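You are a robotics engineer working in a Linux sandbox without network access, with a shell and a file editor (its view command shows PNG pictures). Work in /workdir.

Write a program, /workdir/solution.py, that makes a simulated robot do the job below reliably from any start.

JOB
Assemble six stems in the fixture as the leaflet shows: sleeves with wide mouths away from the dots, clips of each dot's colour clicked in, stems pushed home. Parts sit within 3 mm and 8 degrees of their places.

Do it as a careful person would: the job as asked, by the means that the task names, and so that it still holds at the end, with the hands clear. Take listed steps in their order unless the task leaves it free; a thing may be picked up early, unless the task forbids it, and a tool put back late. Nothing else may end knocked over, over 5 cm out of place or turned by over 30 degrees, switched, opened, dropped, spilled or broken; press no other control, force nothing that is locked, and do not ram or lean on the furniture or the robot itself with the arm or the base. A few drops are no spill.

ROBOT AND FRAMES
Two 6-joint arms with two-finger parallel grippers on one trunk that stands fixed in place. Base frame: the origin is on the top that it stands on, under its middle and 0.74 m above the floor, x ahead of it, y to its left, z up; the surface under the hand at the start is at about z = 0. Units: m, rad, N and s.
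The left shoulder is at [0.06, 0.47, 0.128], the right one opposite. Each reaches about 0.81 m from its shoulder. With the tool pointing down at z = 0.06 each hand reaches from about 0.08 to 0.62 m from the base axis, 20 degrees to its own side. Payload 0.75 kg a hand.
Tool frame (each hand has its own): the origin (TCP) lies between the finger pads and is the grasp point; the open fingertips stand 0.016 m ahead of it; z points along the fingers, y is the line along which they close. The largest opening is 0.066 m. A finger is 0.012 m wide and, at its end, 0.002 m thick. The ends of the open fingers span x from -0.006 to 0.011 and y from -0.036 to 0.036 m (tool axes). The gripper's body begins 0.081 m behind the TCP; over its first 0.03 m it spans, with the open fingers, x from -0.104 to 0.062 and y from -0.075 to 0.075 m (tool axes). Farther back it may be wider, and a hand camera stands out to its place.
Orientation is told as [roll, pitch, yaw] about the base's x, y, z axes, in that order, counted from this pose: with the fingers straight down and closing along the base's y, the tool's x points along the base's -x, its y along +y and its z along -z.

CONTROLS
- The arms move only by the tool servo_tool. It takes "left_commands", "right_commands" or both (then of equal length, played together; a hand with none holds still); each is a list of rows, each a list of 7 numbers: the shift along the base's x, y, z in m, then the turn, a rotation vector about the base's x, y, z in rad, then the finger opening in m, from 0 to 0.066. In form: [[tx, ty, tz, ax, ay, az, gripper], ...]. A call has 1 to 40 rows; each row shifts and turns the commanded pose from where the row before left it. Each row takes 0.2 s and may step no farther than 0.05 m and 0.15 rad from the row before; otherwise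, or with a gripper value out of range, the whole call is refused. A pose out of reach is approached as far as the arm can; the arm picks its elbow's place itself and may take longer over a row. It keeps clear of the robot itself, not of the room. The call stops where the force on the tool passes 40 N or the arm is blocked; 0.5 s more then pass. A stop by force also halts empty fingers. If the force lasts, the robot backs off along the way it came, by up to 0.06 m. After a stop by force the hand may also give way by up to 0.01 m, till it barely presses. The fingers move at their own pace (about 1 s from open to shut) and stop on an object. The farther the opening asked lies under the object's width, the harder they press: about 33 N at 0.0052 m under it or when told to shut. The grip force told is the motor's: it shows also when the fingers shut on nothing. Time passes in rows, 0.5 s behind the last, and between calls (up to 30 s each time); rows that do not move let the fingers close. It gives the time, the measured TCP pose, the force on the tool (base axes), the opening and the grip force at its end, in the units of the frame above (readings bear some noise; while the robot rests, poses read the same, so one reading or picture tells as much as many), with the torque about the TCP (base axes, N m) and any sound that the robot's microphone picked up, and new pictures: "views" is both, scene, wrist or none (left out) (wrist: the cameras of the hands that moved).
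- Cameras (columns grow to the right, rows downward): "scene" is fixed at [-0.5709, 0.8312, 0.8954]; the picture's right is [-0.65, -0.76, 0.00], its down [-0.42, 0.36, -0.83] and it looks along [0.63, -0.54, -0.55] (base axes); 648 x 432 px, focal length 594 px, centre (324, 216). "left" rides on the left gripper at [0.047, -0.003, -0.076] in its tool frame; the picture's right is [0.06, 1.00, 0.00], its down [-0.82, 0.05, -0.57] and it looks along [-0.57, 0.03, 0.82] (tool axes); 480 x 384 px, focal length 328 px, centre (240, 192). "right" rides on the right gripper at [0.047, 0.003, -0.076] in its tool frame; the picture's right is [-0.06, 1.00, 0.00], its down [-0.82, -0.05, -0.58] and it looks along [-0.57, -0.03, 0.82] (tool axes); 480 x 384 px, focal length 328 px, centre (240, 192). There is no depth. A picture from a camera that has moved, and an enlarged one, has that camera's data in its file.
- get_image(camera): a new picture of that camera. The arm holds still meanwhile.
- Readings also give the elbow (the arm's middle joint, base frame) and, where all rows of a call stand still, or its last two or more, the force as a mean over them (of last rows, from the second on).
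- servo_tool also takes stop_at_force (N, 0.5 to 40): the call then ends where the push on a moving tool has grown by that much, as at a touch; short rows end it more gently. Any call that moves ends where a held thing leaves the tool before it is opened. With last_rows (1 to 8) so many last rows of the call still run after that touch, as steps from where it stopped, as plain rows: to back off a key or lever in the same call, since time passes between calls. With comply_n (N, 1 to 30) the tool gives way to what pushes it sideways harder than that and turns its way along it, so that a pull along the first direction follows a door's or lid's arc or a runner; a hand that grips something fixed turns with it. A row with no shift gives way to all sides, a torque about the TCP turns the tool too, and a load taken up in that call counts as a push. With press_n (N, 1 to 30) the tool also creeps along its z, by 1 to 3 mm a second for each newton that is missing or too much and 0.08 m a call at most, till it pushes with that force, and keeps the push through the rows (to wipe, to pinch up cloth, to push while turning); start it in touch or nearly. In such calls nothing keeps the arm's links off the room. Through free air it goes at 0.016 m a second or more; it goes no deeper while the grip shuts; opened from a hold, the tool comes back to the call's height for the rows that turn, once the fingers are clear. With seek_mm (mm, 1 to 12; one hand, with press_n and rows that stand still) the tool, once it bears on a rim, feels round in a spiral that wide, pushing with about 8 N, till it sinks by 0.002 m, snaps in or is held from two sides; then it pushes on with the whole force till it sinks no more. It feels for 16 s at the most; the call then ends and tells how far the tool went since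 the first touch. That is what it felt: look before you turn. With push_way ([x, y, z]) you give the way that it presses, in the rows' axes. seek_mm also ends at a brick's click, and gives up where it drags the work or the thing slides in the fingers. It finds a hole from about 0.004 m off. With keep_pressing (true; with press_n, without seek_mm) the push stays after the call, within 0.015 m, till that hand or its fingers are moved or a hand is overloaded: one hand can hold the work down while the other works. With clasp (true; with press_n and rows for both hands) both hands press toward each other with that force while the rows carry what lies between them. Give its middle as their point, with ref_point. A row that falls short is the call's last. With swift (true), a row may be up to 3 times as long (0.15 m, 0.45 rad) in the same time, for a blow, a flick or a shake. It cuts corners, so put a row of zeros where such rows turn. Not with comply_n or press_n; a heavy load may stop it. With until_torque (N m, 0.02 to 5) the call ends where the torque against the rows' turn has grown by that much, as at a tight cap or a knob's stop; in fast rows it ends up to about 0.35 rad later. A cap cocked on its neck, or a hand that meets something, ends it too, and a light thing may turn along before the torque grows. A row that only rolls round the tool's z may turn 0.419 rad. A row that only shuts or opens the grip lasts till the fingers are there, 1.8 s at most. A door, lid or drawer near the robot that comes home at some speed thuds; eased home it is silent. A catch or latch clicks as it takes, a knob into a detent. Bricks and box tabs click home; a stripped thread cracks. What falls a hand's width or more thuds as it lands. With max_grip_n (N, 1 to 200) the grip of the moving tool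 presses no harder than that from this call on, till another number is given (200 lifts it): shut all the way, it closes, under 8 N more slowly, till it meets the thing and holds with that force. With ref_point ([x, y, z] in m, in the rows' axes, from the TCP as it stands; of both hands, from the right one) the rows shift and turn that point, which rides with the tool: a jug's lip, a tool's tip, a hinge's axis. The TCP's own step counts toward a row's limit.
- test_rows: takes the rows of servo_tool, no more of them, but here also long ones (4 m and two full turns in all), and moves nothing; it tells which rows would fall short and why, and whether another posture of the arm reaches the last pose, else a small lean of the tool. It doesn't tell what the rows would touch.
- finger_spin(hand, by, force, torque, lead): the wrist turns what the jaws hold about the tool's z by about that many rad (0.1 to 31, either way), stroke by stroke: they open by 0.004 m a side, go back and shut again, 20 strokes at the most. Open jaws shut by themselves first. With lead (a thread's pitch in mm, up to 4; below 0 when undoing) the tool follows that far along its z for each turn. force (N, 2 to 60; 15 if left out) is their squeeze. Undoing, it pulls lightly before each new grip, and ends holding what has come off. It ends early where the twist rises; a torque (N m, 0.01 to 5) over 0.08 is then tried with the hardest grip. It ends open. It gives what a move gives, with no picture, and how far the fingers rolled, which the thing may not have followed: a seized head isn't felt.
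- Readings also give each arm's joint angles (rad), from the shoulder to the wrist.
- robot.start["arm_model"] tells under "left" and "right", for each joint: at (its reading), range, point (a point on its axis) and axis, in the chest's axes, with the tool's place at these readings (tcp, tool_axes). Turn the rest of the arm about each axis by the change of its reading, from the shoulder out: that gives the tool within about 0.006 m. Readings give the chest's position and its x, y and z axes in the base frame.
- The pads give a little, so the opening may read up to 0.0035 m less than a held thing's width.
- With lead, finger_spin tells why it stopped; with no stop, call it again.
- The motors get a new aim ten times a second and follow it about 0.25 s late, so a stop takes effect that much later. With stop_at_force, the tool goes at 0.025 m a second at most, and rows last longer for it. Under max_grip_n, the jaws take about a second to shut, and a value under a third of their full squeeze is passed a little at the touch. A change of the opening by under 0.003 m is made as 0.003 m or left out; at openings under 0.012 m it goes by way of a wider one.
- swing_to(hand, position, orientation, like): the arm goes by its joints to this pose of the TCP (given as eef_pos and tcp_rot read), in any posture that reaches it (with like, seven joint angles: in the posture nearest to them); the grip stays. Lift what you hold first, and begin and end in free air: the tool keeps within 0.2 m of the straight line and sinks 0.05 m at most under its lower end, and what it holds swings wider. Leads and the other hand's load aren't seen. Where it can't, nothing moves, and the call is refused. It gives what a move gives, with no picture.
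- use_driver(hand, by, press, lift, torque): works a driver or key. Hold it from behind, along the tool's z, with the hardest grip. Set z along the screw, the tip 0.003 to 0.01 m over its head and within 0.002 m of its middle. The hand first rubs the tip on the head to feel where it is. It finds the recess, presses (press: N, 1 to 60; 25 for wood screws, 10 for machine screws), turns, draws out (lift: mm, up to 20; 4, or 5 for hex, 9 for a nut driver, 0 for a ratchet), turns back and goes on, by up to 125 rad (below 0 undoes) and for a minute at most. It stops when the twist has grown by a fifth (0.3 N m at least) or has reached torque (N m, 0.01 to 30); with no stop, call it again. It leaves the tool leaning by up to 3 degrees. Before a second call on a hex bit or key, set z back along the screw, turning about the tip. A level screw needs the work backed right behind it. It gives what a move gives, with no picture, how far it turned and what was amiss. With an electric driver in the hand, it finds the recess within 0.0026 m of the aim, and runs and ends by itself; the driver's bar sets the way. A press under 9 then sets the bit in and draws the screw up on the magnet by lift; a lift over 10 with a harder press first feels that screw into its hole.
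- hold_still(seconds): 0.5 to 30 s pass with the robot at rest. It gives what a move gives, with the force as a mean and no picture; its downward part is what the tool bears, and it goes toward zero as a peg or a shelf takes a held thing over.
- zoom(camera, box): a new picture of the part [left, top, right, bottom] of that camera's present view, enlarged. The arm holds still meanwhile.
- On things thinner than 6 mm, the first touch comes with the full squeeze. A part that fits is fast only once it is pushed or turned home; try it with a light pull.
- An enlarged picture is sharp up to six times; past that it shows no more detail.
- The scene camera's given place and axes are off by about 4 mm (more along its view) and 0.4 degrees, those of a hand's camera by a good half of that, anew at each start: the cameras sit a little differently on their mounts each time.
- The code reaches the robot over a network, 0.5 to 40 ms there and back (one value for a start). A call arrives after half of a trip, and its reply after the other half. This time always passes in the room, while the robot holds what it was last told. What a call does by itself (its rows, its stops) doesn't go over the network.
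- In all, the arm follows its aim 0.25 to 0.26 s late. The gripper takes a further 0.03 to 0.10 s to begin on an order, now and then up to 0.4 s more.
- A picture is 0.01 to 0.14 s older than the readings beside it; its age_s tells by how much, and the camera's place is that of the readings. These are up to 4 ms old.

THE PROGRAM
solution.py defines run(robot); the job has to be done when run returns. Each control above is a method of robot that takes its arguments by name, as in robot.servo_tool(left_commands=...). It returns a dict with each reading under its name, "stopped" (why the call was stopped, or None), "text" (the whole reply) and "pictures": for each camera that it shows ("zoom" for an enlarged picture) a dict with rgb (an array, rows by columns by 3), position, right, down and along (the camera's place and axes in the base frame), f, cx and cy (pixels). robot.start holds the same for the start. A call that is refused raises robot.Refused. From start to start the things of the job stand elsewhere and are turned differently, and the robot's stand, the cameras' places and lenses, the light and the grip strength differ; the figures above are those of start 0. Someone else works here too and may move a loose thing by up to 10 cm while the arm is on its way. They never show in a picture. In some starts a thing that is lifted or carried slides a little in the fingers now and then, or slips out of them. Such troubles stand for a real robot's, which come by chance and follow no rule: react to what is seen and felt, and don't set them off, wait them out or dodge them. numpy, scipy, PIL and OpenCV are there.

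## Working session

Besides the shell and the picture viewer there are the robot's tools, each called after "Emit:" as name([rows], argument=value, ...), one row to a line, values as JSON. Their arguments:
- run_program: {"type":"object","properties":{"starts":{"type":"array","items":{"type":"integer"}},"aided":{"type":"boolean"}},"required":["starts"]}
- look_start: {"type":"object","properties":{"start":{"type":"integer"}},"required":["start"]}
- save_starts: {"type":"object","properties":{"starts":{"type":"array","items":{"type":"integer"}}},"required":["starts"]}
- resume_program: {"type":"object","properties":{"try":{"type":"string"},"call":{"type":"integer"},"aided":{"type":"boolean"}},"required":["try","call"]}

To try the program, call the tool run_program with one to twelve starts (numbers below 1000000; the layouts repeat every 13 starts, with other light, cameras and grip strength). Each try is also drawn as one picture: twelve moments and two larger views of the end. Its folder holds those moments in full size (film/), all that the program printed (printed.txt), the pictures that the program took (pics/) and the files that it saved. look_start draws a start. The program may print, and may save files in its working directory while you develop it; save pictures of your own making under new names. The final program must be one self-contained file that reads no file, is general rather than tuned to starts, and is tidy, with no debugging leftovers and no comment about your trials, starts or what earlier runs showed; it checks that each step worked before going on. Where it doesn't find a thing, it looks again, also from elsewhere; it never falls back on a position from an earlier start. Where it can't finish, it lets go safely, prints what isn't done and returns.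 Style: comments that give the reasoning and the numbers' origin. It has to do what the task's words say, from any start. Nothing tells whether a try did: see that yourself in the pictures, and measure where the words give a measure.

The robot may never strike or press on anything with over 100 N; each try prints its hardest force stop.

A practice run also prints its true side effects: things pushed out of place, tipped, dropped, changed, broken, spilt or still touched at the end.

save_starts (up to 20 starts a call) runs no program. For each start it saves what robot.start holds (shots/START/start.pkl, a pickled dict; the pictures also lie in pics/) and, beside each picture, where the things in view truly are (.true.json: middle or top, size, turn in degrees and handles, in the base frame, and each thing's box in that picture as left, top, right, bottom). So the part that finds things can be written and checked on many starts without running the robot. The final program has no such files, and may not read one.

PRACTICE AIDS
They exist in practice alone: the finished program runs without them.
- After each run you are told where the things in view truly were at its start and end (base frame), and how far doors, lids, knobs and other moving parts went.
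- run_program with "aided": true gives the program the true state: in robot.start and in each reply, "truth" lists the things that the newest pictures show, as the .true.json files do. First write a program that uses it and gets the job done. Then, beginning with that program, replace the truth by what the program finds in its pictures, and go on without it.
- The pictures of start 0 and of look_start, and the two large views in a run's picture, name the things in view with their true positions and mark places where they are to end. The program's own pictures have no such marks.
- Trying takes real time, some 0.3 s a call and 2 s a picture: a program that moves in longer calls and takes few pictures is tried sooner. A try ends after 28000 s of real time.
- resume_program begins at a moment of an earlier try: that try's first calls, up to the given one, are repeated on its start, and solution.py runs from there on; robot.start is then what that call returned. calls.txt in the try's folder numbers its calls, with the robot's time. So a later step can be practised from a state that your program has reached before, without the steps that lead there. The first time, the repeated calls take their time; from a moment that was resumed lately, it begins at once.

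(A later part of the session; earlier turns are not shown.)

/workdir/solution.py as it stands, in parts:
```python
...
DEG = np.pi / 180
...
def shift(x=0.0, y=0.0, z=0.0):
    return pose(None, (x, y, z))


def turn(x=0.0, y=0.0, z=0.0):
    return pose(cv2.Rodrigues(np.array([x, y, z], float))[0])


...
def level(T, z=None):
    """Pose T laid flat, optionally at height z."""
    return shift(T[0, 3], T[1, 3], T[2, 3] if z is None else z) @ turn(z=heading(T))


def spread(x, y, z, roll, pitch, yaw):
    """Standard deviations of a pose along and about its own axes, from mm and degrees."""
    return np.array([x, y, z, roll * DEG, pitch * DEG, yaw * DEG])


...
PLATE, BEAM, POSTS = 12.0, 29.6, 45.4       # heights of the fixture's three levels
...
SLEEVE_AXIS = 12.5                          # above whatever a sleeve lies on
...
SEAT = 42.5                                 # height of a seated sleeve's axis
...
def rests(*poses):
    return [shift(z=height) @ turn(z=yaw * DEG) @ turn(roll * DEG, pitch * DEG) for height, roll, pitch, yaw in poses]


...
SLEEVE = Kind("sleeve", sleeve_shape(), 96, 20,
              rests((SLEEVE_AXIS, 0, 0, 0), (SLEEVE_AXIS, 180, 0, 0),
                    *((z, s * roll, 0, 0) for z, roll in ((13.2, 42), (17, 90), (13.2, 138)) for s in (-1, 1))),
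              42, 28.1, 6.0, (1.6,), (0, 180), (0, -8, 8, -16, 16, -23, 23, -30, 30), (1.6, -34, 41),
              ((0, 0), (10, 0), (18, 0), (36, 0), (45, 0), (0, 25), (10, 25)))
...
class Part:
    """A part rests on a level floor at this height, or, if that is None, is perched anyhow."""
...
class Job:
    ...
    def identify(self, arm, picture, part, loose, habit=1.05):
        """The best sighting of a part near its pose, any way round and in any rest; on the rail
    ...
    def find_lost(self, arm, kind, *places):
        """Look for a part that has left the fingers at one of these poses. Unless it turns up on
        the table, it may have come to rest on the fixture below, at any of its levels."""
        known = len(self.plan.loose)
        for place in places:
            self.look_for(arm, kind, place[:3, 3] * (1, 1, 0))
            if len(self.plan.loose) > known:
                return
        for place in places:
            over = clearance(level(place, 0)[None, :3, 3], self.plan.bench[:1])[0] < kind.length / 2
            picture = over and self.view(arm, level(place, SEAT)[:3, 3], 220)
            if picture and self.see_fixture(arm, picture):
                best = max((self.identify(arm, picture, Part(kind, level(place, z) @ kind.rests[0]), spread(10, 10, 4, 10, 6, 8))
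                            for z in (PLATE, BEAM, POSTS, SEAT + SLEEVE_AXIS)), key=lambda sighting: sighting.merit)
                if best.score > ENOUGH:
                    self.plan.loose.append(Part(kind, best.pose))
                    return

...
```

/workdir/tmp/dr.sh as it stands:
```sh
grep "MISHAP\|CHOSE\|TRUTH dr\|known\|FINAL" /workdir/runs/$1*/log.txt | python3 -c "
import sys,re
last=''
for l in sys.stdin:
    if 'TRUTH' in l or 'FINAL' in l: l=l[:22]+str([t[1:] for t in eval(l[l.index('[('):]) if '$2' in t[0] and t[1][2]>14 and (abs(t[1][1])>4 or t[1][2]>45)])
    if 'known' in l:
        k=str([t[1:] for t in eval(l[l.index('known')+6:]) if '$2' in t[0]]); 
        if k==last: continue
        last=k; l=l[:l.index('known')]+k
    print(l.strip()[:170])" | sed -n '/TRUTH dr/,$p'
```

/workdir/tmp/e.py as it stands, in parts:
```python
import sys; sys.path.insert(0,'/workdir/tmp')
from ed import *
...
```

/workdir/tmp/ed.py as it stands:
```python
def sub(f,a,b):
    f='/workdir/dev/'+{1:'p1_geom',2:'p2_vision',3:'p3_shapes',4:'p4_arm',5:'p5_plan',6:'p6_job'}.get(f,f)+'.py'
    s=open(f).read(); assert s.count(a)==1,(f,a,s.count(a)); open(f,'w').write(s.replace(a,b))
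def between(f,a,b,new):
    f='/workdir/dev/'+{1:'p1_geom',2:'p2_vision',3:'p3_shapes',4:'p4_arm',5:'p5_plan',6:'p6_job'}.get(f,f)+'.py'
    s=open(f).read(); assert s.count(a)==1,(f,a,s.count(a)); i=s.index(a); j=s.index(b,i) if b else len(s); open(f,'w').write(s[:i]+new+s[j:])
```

```bash
cd /workdir; cat dev/p6_job.py | sed -n 420,770p
```

```text
            arm = self.busy
            if arm.load and arm.load.kind is kind and arm.grasp.square and arm.troubles < 2:
                return arm
            if arm.load:
                self.put_down(arm, self.holds[arm.load.kind.name])
            choice = self.choose(kind)
            if choice:
                self.pick(*choice)
            else:
                self.search(kind)
        raise Mishap(f"no {kind.name} can be taken")

    def see_load(self, arm, picture, loose):
        arm.check_grip()
        kind, arm.held = arm.load.kind, pinched(arm.held)
        if not kind.fits(arm.width):
            arm.grasp = arm.grasp._replace(square=False)
            raise Mishap(f"the {kind.name} has turned in the fingers")
        # The fingers hide too much of a clip to tell a slide from a chance fit, but it can't be far off.
        held = arm.locate_held(picture, kind.shape, arm.follow_tip(picture) if kind is STEM else arm.held, loose,
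                               slides=1 if arm.load.small else 3)
        if held is not None:
            arm.held = held
        elif not arm.load.small:
            raise Mishap(f"the {kind.name} can't be made out between the fingers")

    def bring(self, arm, place, bay, height):
        """Carry the load over its place and take bearings from a row of the bay's posts."""
        arm.check_grip()
        hand = shift(z=height) @ place @ inv(arm.held)
        hands = [arm.aimed(hand, np.array([bay.x, y, POSTS])) for y in (-48, 48)]
        self.travel(arm, self.plan.easiest(arm, sorted(hands, key=lambda other: norm(gap(hand, other))) + [hand]))
        picture = arm.picture()
        if not arm.load.small:
            self.see_load(arm, picture, spread(2, 0.7, 2, 1, 4, 1.5))
        if not self.see_fixture(arm, picture):
            raise Mishap("the fixture can't be made out")
        return picture

    def let_go(self, arm, rise, opening=None):
        arm.relax()
        arm.grip(opening or arm.grasp.opening)
        arm.load = None
        arm.go(arm.hand @ shift(z=-rise), 15)

    def look_at(self, arm, point, z):
        """Open wide, rise to this height and take a picture of the point."""
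        arm.opening = 66.0
        hand = raised(arm.hand, z)
        arm.go(self.plan.easiest(arm, [arm.aimed(hand, point), hand, shift(*(arm.base[:3, 1] * np.sign(arm.pivots[0, 1]) * 40)) @ hand]))
        picture = arm.picture()
        self.see_fixture(arm, picture)
        return picture

    # ---- the sleeves

    def fit_sleeve(self, bay):
        arm = self.fetch(SLEEVE, [bay.seat, bay.seat @ shift(z=26) @ turn(y=-TILT)])
        self.bring(arm, bay.seat @ turn(y=-TILT), bay, 50)
        self.seat_sleeve(arm, bay.seat)
        self.let_go(arm, 30)
        self.check_sleeve(arm, self.look_at(arm, bay.seat[:3, 3] + 20 * arm.hand[:3, 0] * (1, 1, 0), CRUISE), bay)
        self.plan.bench.append((bay.seat, (-56, -20, -40), (56, 20, 19)))       # with room for its clip

    def seat_sleeve(self, arm, seat):
        """The cradle leaves 0.7 mm at the ends, less than the arm's scatter. So the wide end goes
        in first, on a slant that brings it up to its stops. Pressed down there, the sleeve levels
        between the pads; were the hand to level it, joints would turn back and make it swerve."""
        def hand_at(x, z):
            return seat @ shift(x, aside, z) @ turn(y=-TILT) @ inv(arm.held)

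        def miss():
            return (inv(seat) @ arm.hand @ arm.held)[:3, 3]

        # At the stops the soft arm gives way round its shoulder. The posts leave it 1.4 mm for
        # that: a sleeve that is pressed on to one rolls over. So aim against it, or come again.
        aside = 0.5 * np.sign(arm.pivots[0, 1])
        for _ in range(3):
            for x, z, pace in ((10, 27, 20), (6.5, 18, 8), (3, 11, 4)):
                arm.go(hand_at(x, z), pace)
            arm.go(hand_at(-2.5, 5), 3, touching=True)
            if abs(miss()[1]) < 1.4 and miss()[0] > -3:
                break
            aside -= 0.4 * miss()[1]
        # Once it is nearly down and sinks no more, a harder push could only twist it in the fingers.
        for _ in range(4):
            height = miss()[2]
            if height < 1:
                break
            arm.lean(-4 * UP - 1.5 * seat[:3, 0])
            if height - 0.4 < miss()[2] < 3:
                break
        if miss()[2] > 4 or miss()[0] < -3.5:
            raise Mishap("the sleeve is caught on the posts")

    def check_sleeve(self, arm, picture, bay):
        place = self.see_fitted(arm, picture, SLEEVE, [bay.seat @ turn(x=roll * DEG) for roll in (0, -30, 30)],
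                                spread(1.5, 1.5, 1.5, 8, 2, 2), bay.sleeve)
        if not near(place, bay.seat, spread(2, 2, 2.5, 6, 2.5, 2.5)):
            bay.sleeve, bay.home = None, False
            self.plan.loose.append(Part(SLEEVE, bay.seat if place is None else place))
            raise Mishap("the sleeve does not sit in its cradle")
        bay.sleeve = place

    # ---- the clips

    def fit_clip(self, bay):
        kind = CLIPS[bay.colour]
        arm = self.fetch(kind, [shift(z=z) @ bay.pocket for z in (2, 22)])
        self.resee_sleeve(arm, self.bring(arm, bay.pocket, bay, 34), bay, spread(0.7, 0.7, 0.3, 1.5, 0.3, 0.5))
        arm.sounds = ""
        self.lay_clip(arm, bay)
        clip = self.see_clip(arm, bay)
        # On the pocket's rim a clip lies askew or off its middle; its tilt is hard to see. It
        # has to lie truer to be pressed a second time.
        for limits in (spread(2, 2.2, 3, 15, 16, 7), spread(1.2, 1.5, 3, 15, 16, 5)):
            if not near(clip, bay.pocket, limits):
                break
            if "snap" in arm.sounds or self.press(arm, clip):
                bay.clip, bay.clicked = bay.pocket @ shift(z=-CLIP_PROUD), True
                return
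            arm.grip(kind.opening)
            clip = self.see_clip(arm, bay)
        if clip is None:
            self.find_lost(arm, kind, bay.pocket)
        else:
            self.plan.loose.append(Part(kind, shift(z=1) @ clip))       # as high as the rim would hold it
        raise Mishap("the clip has not clicked in")

    def lay_clip(self, arm, bay):
        """The pocket leaves 1 mm all round, and a little more at the roller's open end. The clip
        is set down firmly, lest it drop and hop."""
        for z in (17, 10):
            arm.go(shift(z=z) @ bay.pocket @ inv(arm.held), 15)
        picture = arm.picture()
        self.see_load(arm, picture, spread(0.5, 0.3, 0.8, 1, 2, 1))
        self.resee_sleeve(arm, picture, bay, spread(0.5, 0.5, 0.3, 1, 0.3, 0.3))
        hand = bay.pocket @ shift(0.4) @ inv(arm.held)
        arm.sink(shift(z=6) @ hand)
        arm.settle(shift(z=5) @ hand, (0.8, 2.5))
        arm.sink(shift(z=-1.5) @ hand, touching=True)
        self.let_go(arm, 14)

    def see_clip(self, arm, bay):
        picture = arm.picture()
        self.resee_sleeve(arm, picture, bay, spread(0.7, 0.7, 0.3, 2, 0.3, 0.5))
        guesses = [bay.pocket, bay.pocket @ turn(z=np.pi)]
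        return arm.locate(picture, CLIPS[bay.colour].shape, guesses, spread(2, 1.5, 0.5, 6, 6, 6))

    def press(self, arm, clip):
        """Press on the clip with the shut fingertips, 4 N more at a time, until it clicks. In
        the grip it would only slide."""
        hand = arm.hand
        corner = max(((x, 0, 0) for x in (-5, 5)), key=lambda c: -apply(hand, c)[2])
        corner = np.array(corner) * min(1, abs(hand[2, 0]) / 0.1)
        hand = shift(*(apply(clip, (0, 0, CLIP_MIDDLE)) - apply(hand, corner))) @ hand
        arm.grip(0)
        arm.go(shift(z=5) @ hand, 8)
        arm.settle(shift(z=4) @ hand, (1.2, 2.5), 2)
        arm.sink(shift(z=-1) @ hand)
        for _ in range(7):
            if "snap" not in arm.sounds:
                arm.lean(-4 * UP)
        arm.go(shift(z=25) @ arm.hand, 15)
        return "snap" in arm.sounds

    # ---- the stems

    def fit_stem(self, bay):
        if bay.stem is None:
            self.thread(bay)
        right, left = self.arms
        self.push_home(left, bay)
        while not self.check_stem(left, bay):
            self.roll_stem(right, bay)
            self.push_home(left, bay)
        bay.home = True
        self.plan.bench.append((bay.stem, (-108, -9, -40), (108, 9, 7)))

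    def thread(self, bay):
        def stem_at(tip):
            # Aim 1 mm high: a sleeve that is lifted falls back, one that is pressed is levered out.
            return level(bay.sleeve) @ shift(tip - 108, 0, 1)

        arm = self.fetch(STEM, [shift(z=20) @ stem_at(70), stem_at(-90)])
        # The fingers stop 15 mm short of the sleeve's mouth.
        last = min(85, -66 + 108 - inv(arm.held)[0, 3])
        self.resee_sleeve(arm, self.bring(arm, stem_at(last), bay, 50), bay, spread(0.7, 0.7, 0.3, 1.5, 0.3, 0.5))
        arm.go(shift(z=30) @ stem_at(-95) @ inv(arm.held))
        arm.go(stem_at(-80) @ inv(arm.held), 15)
        for _ in range(3):
            arm.go(stem_at(-68) @ inv(arm.held), 15)
            picture = arm.picture()
            self.see_load(arm, picture, spread(1, 0.5, 0.7, 1, 1, 0.7))
            self.see_fixture(arm, picture)      # first, since the rings of the mouth look alike
            self.resee_sleeve(arm, picture, bay, spread(0.5, 0.5, 0.3, 1, 0.3, 0.3))
            if norm(apply(inv(stem_at(-68)) @ arm.hand @ arm.held, (108, 0, 0))[1:]) < 4:
                break
        # Only ever forwards: a joint that turns back makes the hand swerve. The steps are
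        # short at the mouth, so that a miss is felt before it pushes hard.
        for tip in np.r_[-60, -53, -46, np.linspace(-38, last, 9)]:
            arm.go(stem_at(tip) @ inv(arm.held), 8)
            lag = -(inv(stem_at(tip)) @ arm.hand @ arm.held)[0, 3]
            if lag > 5 and tip < 50:
                for back in np.arange(tip - lag - 12, -90, -15):
                    arm.go(stem_at(back) @ inv(arm.held), 8)
                raise Mishap("the stem is stuck")
        bay.stem = arm.hand @ arm.held
        self.let_go(arm, 18)

    def push_home(self, arm, bay):
        """Push the head with the fingers' front edges, which leaves the stem free to follow the
        bore. Leaning back by 20 degrees makes these edges upright."""
        axis = level(bay.sleeve)
        head = apply(inv(axis) @ bay.stem, (-108, 0, 0))[0]

        def hand_at(x, z=-9):
            return axis @ hand_pose(x, 0, z, 0, -20 * DEG)

        if arm is not self.busy or norm(gap(arm.hand, hand_at(head))[:3]) > 120:
            self.travel(arm, self.plan.above(arm, hand_at(head - 32)))
        arm.opening = 6.0
        arm.go(hand_at(head - 32, 14))
        for x in np.linspace(min(head - 22, -100), -88, max(int((-88 - head) / 15), 0) + 3):
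            arm.go(hand_at(x), 8)
        # The edges are 5 mm ahead of the hand's origin. Stop 1 mm short and lean for the rest:
        # an arm that is just ordered further gives way sideways and rolls the sleeve.
        arm.go(hand_at(HOME - 108 - 6), 8, touching=True)
        arm.lean(7 * axis[:3, 0])
        arm.go(hand_at(-100, 0), 10)
        arm.go(hand_at(-100, 25), 15)
        bay.stem = axis @ shift(HOME, 0, -BORE_PLAY)

    def check_stem(self, arm, bay):
        """Make sure that the stem is home in a seated sleeve. False if it needs rolling."""
        picture = self.look_at(arm, apply(bay.sleeve, (-55, 0, 0)), CRUISE)
        self.check_sleeve(arm, picture, bay)
        home = level(bay.sleeve) @ shift(HOME, 0, -BORE_PLAY)
        place = self.see_fitted(arm, picture, STEM, [home], spread(4, 1, 0.3, 2, 0.2, 1), bay.stem)
        bay.stem = home @ shift(-60) if place is None else place
        # Eight rolls make a whole turn; if none of them has looked right, the pictures are at fault.
        upright = fork_upright(picture, inv(arm.camera) @ bay.stem) or bay.rolls >= 8
        # Rolled, the collar's corner may catch 5 mm short of home.
        if not near(place, home, spread(2 if upright else 7, 2.5, 2.5, 8, 4, 4)):
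            bay.home = False
            raise Mishap("the stem is not home")
        return upright

    def roll_stem(self, arm, bay):
        """The eight-sided shaft may lie on any of its flats. Take its free end on a slant and
        set the hand upright: that rolls it by 40 degrees, and it tips over on to the next flat."""
        def hand_at(roll, end, z=-STEM.depth):
            return level(bay.stem) @ turn(x=roll * DEG) @ hand_pose(70, 0, z, end * DEG)

        bay.rolls += 1
        slant, end = bay.rolling = bay.rolling or min(
            product((-40, 40), (0, 180)), key=lambda way: self.plan.cost(arm, [hand_at(roll, way[1], 30) for roll in (way[0], 0)]))
        arm.opening = 66.0
        self.travel(arm, self.plan.above(arm, hand_at(slant, end, 30)))
        self.see_fixture(arm, arm.picture())
        arm.opening = STEM.opening
        arm.go(hand_at(slant, end, 12), 15)
        arm.go(hand_at(slant, end), 8)
        arm.settle(hand_at(slant, end), (1.2, 2))
        arm.grip(0)
        try:
            arm.go(shift(z=-2) @ hand_at(0, end), 8)        # a little low, since the lower finger has lifted it
        finally:
            self.let_go(arm, 30, STEM.opening)

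    # ---- the whole

    def look_over(self, bay):
        arm = self.arms[1]
        self.travel(arm, level(bay.sleeve, CRUISE) @ hand_pose(-75, pitch=-20 * DEG))
        bay.home = bay.checked = self.check_stem(arm, bay)

    def recover(self):
        """Get the hand into free air, and see where a lost part has got to."""
        arm, lost = self.busy, None
        if arm.load and not arm.holding:
            # The hand stops late: the part may lie anywhere along the last 160 mm of its way.
            back = -gap(arm.origin, arm.hand)[:3] * (1, 1, 0)
            trail = [shift(*back * d / (norm(back) + 1)) @ arm.hand @ arm.held for d in (0, 55, 110, 165) if d < norm(back) + 25]
            lost, arm.load = (arm.load.kind, *trail), None
        arm.troubles += 1
        arm.bad_poses.append(arm.hand)
        arm.go(self.plan.way_out(arm), 20)
        if lost:
            self.find_lost(arm, *lost)
        for part in list(self.plan.loose):
            if part.floor and not part.score and not arm.load:      # it may have fallen off the rail
                self.look_for(arm, part.kind, part.pose[:3, 3])

    def attempt(self, goal, bay):
        """Do this step in this bay, and before it any earlier one that has come undone."""
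        steps = {"sleeve": self.fit_sleeve, "clip": self.fit_clip, "stem": self.fit_stem, "last check": self.look_over}
        mishap = None
        for _ in range(TRIES):
            try:
                if mishap:
                    self.recover()
                while goal in bay.lacks():
                    step = bay.lacks()[0]
                    for other in self.bays:
                        other.checked &= step == "last check"
                    steps[step](bay)
                return
            except Exception as error:      # a refused call or a singular fit is a mishap like any other
                mishap = error
                print(f"Bay {bay.number + 1}: {mishap}.")
                if self.searches > SEARCHES:
                    break
        raise Mishap(f"bay {bay.number + 1} can't be finished")

    def withdraw(self):
        """Lay down what is still in the fingers, and get clear of the work."""
        for _ in range(3):
            with suppress(Exception):
                if self.busy.load:
                    self.recover()
                if self.busy.load:
                    self.put_down(self.busy, None)
                return self.park(self.busy)

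    def run(self):
        """The leaflet's order: the nearest bay whole, then five sleeves, five clips, five stems."""
        first, *others = self.bays
        try:
            self.prepare()
            for bays in ([first], others):
                for goal, bay in product(("sleeve", "clip", "stem"), bays):
                    self.attempt(goal, bay)
            # Work in one bay may disturb another, so all are looked over, and again after a repair.
            for bay in self.bays[::-1] * 3:
                self.attempt("last check", bay)
        except Exception as error:
            print(f"Giving up: {error}.")
        self.withdraw()
        missing = [f"bay {bay.number + 1} ({', '.join(bay.lacks())})" for bay in self.bays if bay.lacks()]
        print(f"Not done: {', '.join(missing)}." if missing else "All six stems are assembled.")


def run(robot):
    Job(robot).run()
```

```bash
cd /workdir; python3 - <<'E'
import sys; sys.path.insert(0,'/workdir/tmp')
from ed import *
sub(6,'''        the table, it may have come to rest on the fixture below, at any of its levels."""''',
'''        the table, it may have come to rest on the fixture below, at any of its levels. A sleeve
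        may also lean from the posts down to the table, which makes a slant of 22 degrees."""''')
sub(6,'''                best = max((self.identify(arm, picture, Part(kind, level(place, z) @ kind.rests[0]), spread(10, 10, 4, 10, 6, 8))
                            for z in (PLATE, BEAM, POSTS, SEAT + SLEEVE_AXIS)), key=lambda sighting: sighting.merit)
''','''                guesses = [level(place, z) @ kind.rests[0] for z in (PLATE, BEAM, POSTS, SEAT + SLEEVE_AXIS)]
                if kind is SLEEVE:
                    guesses += [level(place, 20) @ shift(30 * end) @ kind.rests[0] @ turn(y=22 * end * DEG) for end in (-1, 1)]
                best = max((self.identify(arm, picture, Part(kind, guess), spread(10, 10, 4, 10, 6, 8)) for guess in guesses),
                           key=lambda sighting: sighting.merit)
''')
E
cat dev/x27.py; cat dev/mk.sh; dev/mk.sh hooks x27; tail -5 solution.py
```

```text
def drop(robot, job, bay, x, y, yaw, on):
    arm = job.fetch(SLEEVE, [bay.seat, bay.seat @ shift(z=26) @ turn(y=-TILT)])
    hand = shift(x, y, 92) @ turn(z=yaw * DEG) @ inv(arm.held)
    job.travel(arm, hand); arm.grip(50); arm.go(shift(z=15) @ hand); arm.grip(0)
    arm.go(shift(*on, 15) @ hand)
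    log('TRUTH dropped', [t for t in allthings(robot) if 'sle' in t[0]])
    job.recover()
    job.attempt('sleeve', bay)

def main(robot):
    job = load_job(robot, '/workdir/runs/064_start241/ck/sleeve2.pkl')
    for bay, args in zip(job.bays[2:], [(30, -50, -70, (-30, 60)), (60, 10, -120, (-20, 30)), (-20, -40, -60, (70, 40)), (50, -75, -100, (40, 70))]):
        drop(robot, job, bay, *args)
    job.withdraw()
    log('FINAL', allthings(robot))
#!/bin/bash
cd /workdir; cat dev/p1_geom.py dev/p2_vision.py dev/p3_shapes.py dev/p4_arm.py dev/p5_plan.py dev/p6_job.py $(for f in "$@"; do echo dev/$f.py; done) > solution.py; python3 -m py_compile solution.py
    job = load_job(robot, '/workdir/runs/064_start241/ck/sleeve2.pkl')
    for bay, args in zip(job.bays[2:], [(30, -50, -70, (-30, 60)), (60, 10, -120, (-20, 30)), (-20, -40, -60, (70, 40)), (50, -75, -100, (40, 70))]):
        drop(robot, job, bay, *args)
    job.withdraw()
    log('FINAL', allthings(robot))
```

Emit:
resume_program(try="064_start241", call=209, aided=true)

```text
start 241: the program crashed; ended at 1541 s after 525 calls; force stops 0; side effects: none; picture: runs/071_start241/film.png
truly, at the start (base frame, m): large grey sleeve middle [0.34, -0.191, 0.013], turned -87.0 degrees; thick orange stem middle [0.214, 0.333, 0.006], turned -96.0 degrees; large grey sleeve middle [0.303, -0.414, 0.013], turned 54.0 degrees; thick orange stem middle [0.147, 0.191, 0.006], turned -98.0 degrees; large grey sleeve middle [0.426, -0.428, 0.013], turned 1.0 degrees; thick orange stem middle [0.292, 0.357, 0.006], turned -86.0 degrees; large grey sleeve middle [-0.004, -0.236, 0.013], turned 74.0 degrees; thick orange stem middle [0.34, 0.399, 0.006], turned -94.0 degrees; large grey sleeve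 middle [0.432, -0.166, 0.013], turned -64.0 degrees; thick orange stem middle [0.385, 0.297, 0.006], turned -89.0 degrees; large grey sleeve middle [0.473, -0.281, 0.013], turned -168.0 degrees; thick orange stem middle [0.489, 0.413, 0.006], turned -91.0 degrees; clip board middle [0.2, -0.3, 0.008], turned -96.0 degrees; cordless inspection lamp middle [0.051, 0.739, 0.238], turned -145.0 degrees; cordless inspection lamp switch middle [0.054, 0.654, 0.032], slid to -0.0 (shut 0.0, open 0.002)
truly, at the end (base frame, m): large grey sleeve middle [0.315, -0.034, 0.057], turned -90.0 degrees; thick orange stem middle [0.214, 0.333, 0.006], turned -96.0 degrees; large grey sleeve middle [0.29, 0.002, 0.043], turned -90.0 degrees; thick orange stem middle [0.195, -0.031, 0.04], turned -90.0 degrees; large grey sleeve middle [0.243, 0.002, 0.043], turned -90.0 degrees; thick orange stem middle [0.292, 0.357, 0.006], turned -86.0 degrees; large grey sleeve middle [0.387, 0.002, 0.043], turned -90.0 degrees; thick orange stem middle [0.34, 0.399, 0.006], turned -94.0 degrees; large grey sleeve middle [0.194, 0.001, 0.043], turned -90.0 degrees; thick orange stem middle [0.385, 0.297, 0.006], turned -89.0 degrees; large grey sleeve middle [0.34, 0.002, 0.043], turned -90.0 degrees; thick orange stem middle [0.489, 0.413, 0.006], turned -91.0 degrees; red clip middle [0.211, -0.206, 0.02], turned -96.0 degrees; blue clip middle [0.202, -0.281, 0.02], turned -96.0 degrees; green clip middle [0.194, -0.357, 0.02], turned -96.0 degrees; blue clip middle [0.198, -0.319, 0.02], turned -96.0 degrees
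truly, parts that move: cordless inspection lamp switch slides from 0 (shut) to 2 (open) mm: -0 at the start, -0 to -0 on the way, -0 at the end
Traceback (most recent call last):
  File "solution.py", line 2226, in run
    try: main(Spy(robot))
         ~~~~^^^^^^^^^^^^
  File "solution.py", line 2241, in main
    drop(robot, job, bay, *args)
    ~~~~^^^^^^^^^^^^^^^^^^^^^^^^
  File "solution.py", line 2230, in drop
    arm = job.fetch(SLEEVE, [bay.seat, bay.seat @ shift(z=26) @ turn(y=-TILT)])
  File "solution.py", line 1749, in fetch
    self.search(kind)
    ~~~~~~~~~~~^^^^^^
  File "solution.py", line 1595, in search
    raise Mishap(f"no {kind.name} is to be found")
<run_path>.Mishap: no sleeve is to be found
```

```bash
cd /workdir; bash tmp/dr.sh 071_start241 sle | cut -c1-260 | head -70
```

```text
[225 399s] TRUTH dropp[([351, -94, 33], -72.0, 24)]
[229 402s]  [([159, -280], -167, 0, 0.51), ([24, -189], -86, 0, 0.56), ([-316, -240], -105, 0, 0.46)]
[235 439s]  CHOSE ('sleeve', '(36.9,-94.3,26.0|1.2,25.7,-70.1)', 'right', 0.0, '(1.6,0.0,-6.0|0.0,0.0,180.0)', 'square')
[259 505s]  CHOSE ('sleeve', '(158.9,-279.7,12.5|0.0,0.0,-167.5)', 'right', 0.0, '(0.1,0.0,-5.3|0.0,-8.0,180.0)', 'square')
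[275 529s] TRUTH dropp[([376, 18, 44], -111.0, 94)]
[279 533s]  [([24, -189], -86, 0, 0.56), ([-316, -240], -105, 0, 0.46)]
[283 539s]  CHOSE ('sleeve', '(61.5,17.2,39.8|90.7,20.3,-107.9)', 'left', 1.1, '(1.6,0.0,-6.0|0.0,0.0,180.0)', 'SHUNT')
[290 591s]  CHOSE ('sleeve', '(61.6,15.8,43.0|96.1,13.5,-111.5)', 'right', 1.3, '(-1.2,0.0,-4.7|0.0,-15.0,180.0)', 'SHUNT')
[297 646s]  CHOSE ('sleeve', '(59.7,13.9,46.3|94.1,10.6,-111.1)', 'left', 1.3, '(4.4,0.0,-4.7|0.0,-15.0,0.0)', 'SHUNT')
[319 720s]  CHOSE ('sleeve', '(-5.7,142.0,17.0|90.0,0.0,-140.6)', 'left', 0.4, '(1.6,1.1,-1.7|-33.0,0.0,180.0)', 'SHUNT')
[341 756s]  CHOSE ('sleeve', '(-34.2,172.9,13.2|42.0,0.0,-140.6)', 'left', 2.9, '(2.9,0.4,-0.6|-33.9,12.5,171.7)', 'SHUNT')
[360 783s]  CHOSE ('sleeve', '(-38.1,171.7,12.5|0.0,0.0,-141.2)', 'left', 0.0, '(1.6,0.0,-6.0|0.0,0.0,180.0)', 'square')
[363 785s]  CHOSE ('sleeve', '(-39.8,172.8,13.2|42.0,0.0,-141.6)', 'left', 3.0, '(1.6,1.1,-1.7|-33.0,0.0,180.0)', 'SHUNT')
[387 819s]  CHOSE ('sleeve', '(-53.6,153.4,12.5|0.0,0.0,-142.6)', 'left', 0.0, '(1.6,0.0,-6.0|0.0,0.0,180.0)', 'square')
[412 850s]  CHOSE ('sleeve', '(24.2,-189.2,12.5|0.0,0.0,-86.0)', 'right', 0.0, '(-1.4,0.0,-4.6|0.0,16.0,0.0)', 'square')
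[429 881s] TRUTH dropp[([315, -39, 57], -90.0, 28)]
[433 885s]  [([-316, -240], -105, 0, 0.46)]
[437 890s]  CHOSE ('sleeve', '(49.4,-26.2,30.6|49.9,-26.3,111.6)', 'right', 0.2, '(1.6,0.0,-6.0|0.0,0.0,180.0)', 'SHUNT')
[443 942s]  CHOSE ('sleeve', '(-316.3,-240.0,12.5|0.0,0.0,-105.0)', 'right', 11.7, '(-34.0,-1.2,-1.6|36.0,0.0,180.0)', 'SHUNT')
[445 976s]  CHOSE ('sleeve', '(-316.8,-238.2,12.5|0.0,0.0,76.8)', 'right', 7.2, '(19.2,-14.5,-2.0|0.0,-42.0,90.0)', 'SHUNT')
[463 1005s]  CHOSE ('sleeve', '(-181.9,-254.3,12.5|0.0,0.0,74.2)', 'right', 0.0, '(-1.4,0.0,-4.6|0.0,16.0,0.0)', 'square')
[487 1042s]  CHOSE None
[489 1045s]  []
[517 1093s]  CHOSE None
[549 1167s]  CHOSE None
[580 1227s]  CHOSE None
[610 1277s]  CHOSE None
[642 1351s]  CHOSE None
[673 1409s]  CHOSE None
[702 1462s]  CHOSE None
[734 1541s]  CHOSE None
[734 1541s] MISHAP no sleeve is to be found
```

View /workdir/runs/071_start241/film.png

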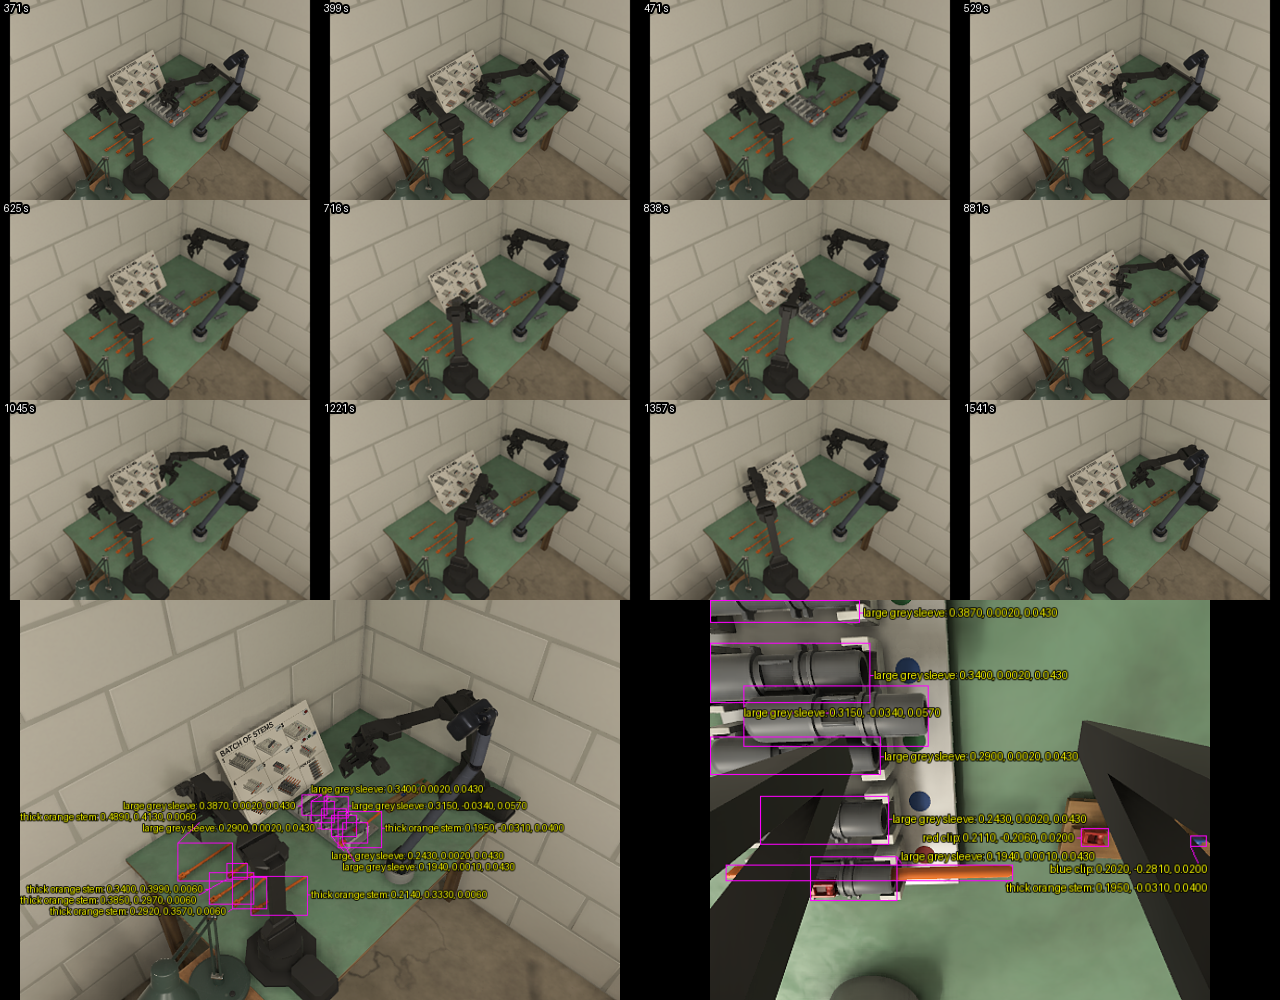

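```bash
cd /workdir; grep -n "42[6-9] \|43[0-9] \|44[0-3] " runs/071_start241/log.txt | cut -c1-220 | head -30; ls runs/071_start241/ck runs/071_start241/pics | tail -n +1 | head -20; cat tmp/off.py | head -60
```

```text
1151:[426 878s]   r 4 [-3.4  0.9 28.7] g50  -> [298.9 -43.7 117.9] F [0.7, 0.8, -3.3] w49.9 
1152:[426 878s]   go (-20.3,-39.5,102.0|0.0,16.2,-60.0) off [ 0.9 -0.1 -2.1]
1153:[427 879s]   r 1 [0. 0. 0.] g0 {'max_grip_n': 200} -> [298.6 -43.8 118.4] F [0.6, -1.1, -3.0] w0.0 
1154:[428 881s]   r 7 [72.2 38.6 -9.2] g0  -> [366.9  -2.9 118.8] F [-9.1, -9.5, -2.8] w0.0 
1155:[428 881s]   go (49.7,0.5,102.0|0.0,16.2,-60.0) off [-1.8  1.4 -1.2]
1156:[429 881s] TRUTH dropped [('gresle', [315, -39, 57], -90.0, 28), ('gresle', [291, 2, 43], -90.0, 0), ('gresle', [243, 2, 43], -90.0, 0), ('gresle', [-4, -236, 13], 74.0, 0), ('gresle', [194, 1, 43], -90.0, 0), ('gre
1157:[430 881s] TRUTH [('gresle', [315, -39, 57], -90.0, 28), ('oraste', [214, 333, 6], -96.0, 1), ('gresle', [291, 2, 43], -90.0, 0), ('oraste', [195, -31, 40], -90.0, 0), ('gresle', [243, 2, 43], -90.0, 0), ('oraste', 
1158:[431 882s]   r 2 [0. 0. 0.] g0  -> [367.   -2.9 118.9] F [-8.3, -7.5, -2.5] w0.0 
1159:[431 882s]   go (47.9,1.8,100.7|-0.2,16.5,-60.2) off [0.1 0.  0.1]
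1160:[432 885s]   r 13 [-137.2   19.9   67.9] g66  -> [234.7  18.  176.6] F [-0.2, -3.3, -4.3] w65.6 
1161:[432 885s]   go (-80.9,11.2,157.0|0.0,0.0,0.0) off [-0.2  3.8  3.3]
1162:[433 885s]  known [('green clip', [-123, -394], -96, 0, 0.65), ('green clip', [-120, -354], -96, 0, 0.67), ('blue clip', [-115, -317], -96, 0, 0.64), ('sleeve', [-316, -240], -105, 0, 0.46), ('blue clip', [-112, -28
1163:[434 887s]   r 8 [  9.9 -75.1  19.5] g66  -> [245.3 -52.5 201.9] F [6.5, 12.0, 2.2] w65.6 
1164:[434 887s]   go (-75.8,-60.6,185.0|-0.0,15.0,30.0) off [2.5 1.1 1. ]
1165:[435 887s]    match sleeve pic435 score 0.27 n 259 d [-18.5   3.3  -1.3   0.1  -0.   -3.3] wh 0.79 m 17.1 0.10s
1166:[435 887s]    match sleeve pic435 score 0.24 n 302 d [14.1 -3.9 -1.2 -0.  -0.  -1.1] wh 0.86 m 16.7 0.03s
1167:[435 887s]    match sleeve pic435 score 0.36 n 196 d [-16.2   1.8  -0.1   0.    0.1   8.8] wh 0.72 m 22.7 0.07s
1168:[435 887s]    match sleeve pic435 score 0.25 n 228 d [10.1 -0.9  0.2  0.   0.   0.5] wh 0.75 m 13.6 0.03s
1169:[435 887s]    match sleeve pic435 score 0.28 n 201 d [-8.7 -6.  -3.9 -0.1  0.1 -0.2] wh 0.55 m 15 0.03s
1170:[435 887s]    match sleeve pic435 score 0.15 n 324 d [ 12.8  -7.9 -10.5  -0.2  -1.4   1.4] wh 0.97 m 6.76 0.03s
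1171:[435 887s]    match sleeve pic435 score 0.40 n 172 d [-8.3 -1.8  2.2  0.  -6.2 -6.7] wh 0.56 m 25.4 0.08s
1172:[435 887s]    match sleeve pic435 score 0.29 n 243 d [ 8.1  2.8 -1.7  0.1  0.8  0.8] wh 0.64 m 20 0.03s
1173:[435 887s]    match sleeve pic435 score 0.26 n 207 d [-8.3 -0.4 -3.1 -0.1 -0.3  0. ] wh 0.62 m 13.5 0.03s
1174:[435 887s]    match sleeve pic435 score 0.33 n 192 d [ 6.1  0.3 -0.5  0.1 11.7  0.1] wh 0.64 m 19.7 0.08s
1175:[435 887s]    match sleeve pic435 score 0.41 n 159 d [-8.9 -0.1 -0.7 -0.1 -9.1  0.1] wh 0.58 m 24.7 0.07s
1176:[435 887s]    match sleeve pic435 score 0.28 n 262 d [ 9.8 -0.7  2.1 -0.  -4.2 -0. ] wh 0.74 m 19.8 0.03s
1177:[435 887s]    match sleeve pic435 score 0.42 n 198 d [-8.2  1.7 -2.1 -0.   6.2  6.7] wh 0.68 m 33.2 0.07s
1178:[435 887s]    match sleeve pic435 score 0.31 n 206 d [ 7.9 -3.4  1.9  0.1 -0.4 -0.3] wh 0.64 m 19.2 0.03s
1179:[435 887s]    match sleeve pic435 score 0.34 n 198 d [-16.3   0.8   0.7  -0.   -5.9   6.7] wh 0.67 m 20.7 0.07s
1180:[435 887s]    match sleeve pic435 score 0.30 n 248 d [ 9.4 -1.  -0.9 -0.1 -3.3  3.6] wh 0.79 m 22.3 0.03s
runs/071_start241/ck:
sleeve2.pkl
sleeve3.pkl
sleeve4.pkl

runs/071_start241/pics:
244_right.json
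244_right.png
246_right.json
246_right.png
248_right.json
248_right.png
261_scene.json
261_scene.png
262_scene.json
262_scene.png
265_right.json
265_right.png
267_right.json
267_right.png
import sys,pickle,os; os.chdir('/workdir/tmp'); sys.path.insert(0,'/workdir/tmp')
from sol_h import *
class Fake:
    class Refused(Exception): pass
def job_at(run,ck):
    import glob; r=glob.glob(f'/workdir/runs/{run}*')[0]; f=Fake(); f.start=pickle.load(open(r+'/start.pkl','rb')); return load_job(f,f'{r}/ck/{ck}.pkl')
Fake.test_rows=lambda s,**k: dict(text='every row is in reach')

def shot(job, run, n):
    import glob; r=glob.glob(f'/workdir/runs/{run}*')[0]; d=pickle.load(open(f'{r}/o/{n}.pkl','rb')); a=d['arm']
    arm=job.arms[a['side']=='left']; arm.q=a['q']; arm.base=a['base']; arm.mount=a['mount']; arm.width=a['width']
    for _ in range(4): arm.state[LOCAL]+=gap(arm.hand,a['hand'])
    p=Picture(dict(d['data'],rgb=cv2.imdecode(d['png'],1)))
    for polygon in finger_shadows(arm.width): p.cover(apply(inv(arm.mount), polygon))
    return arm,p,d['truth']
```

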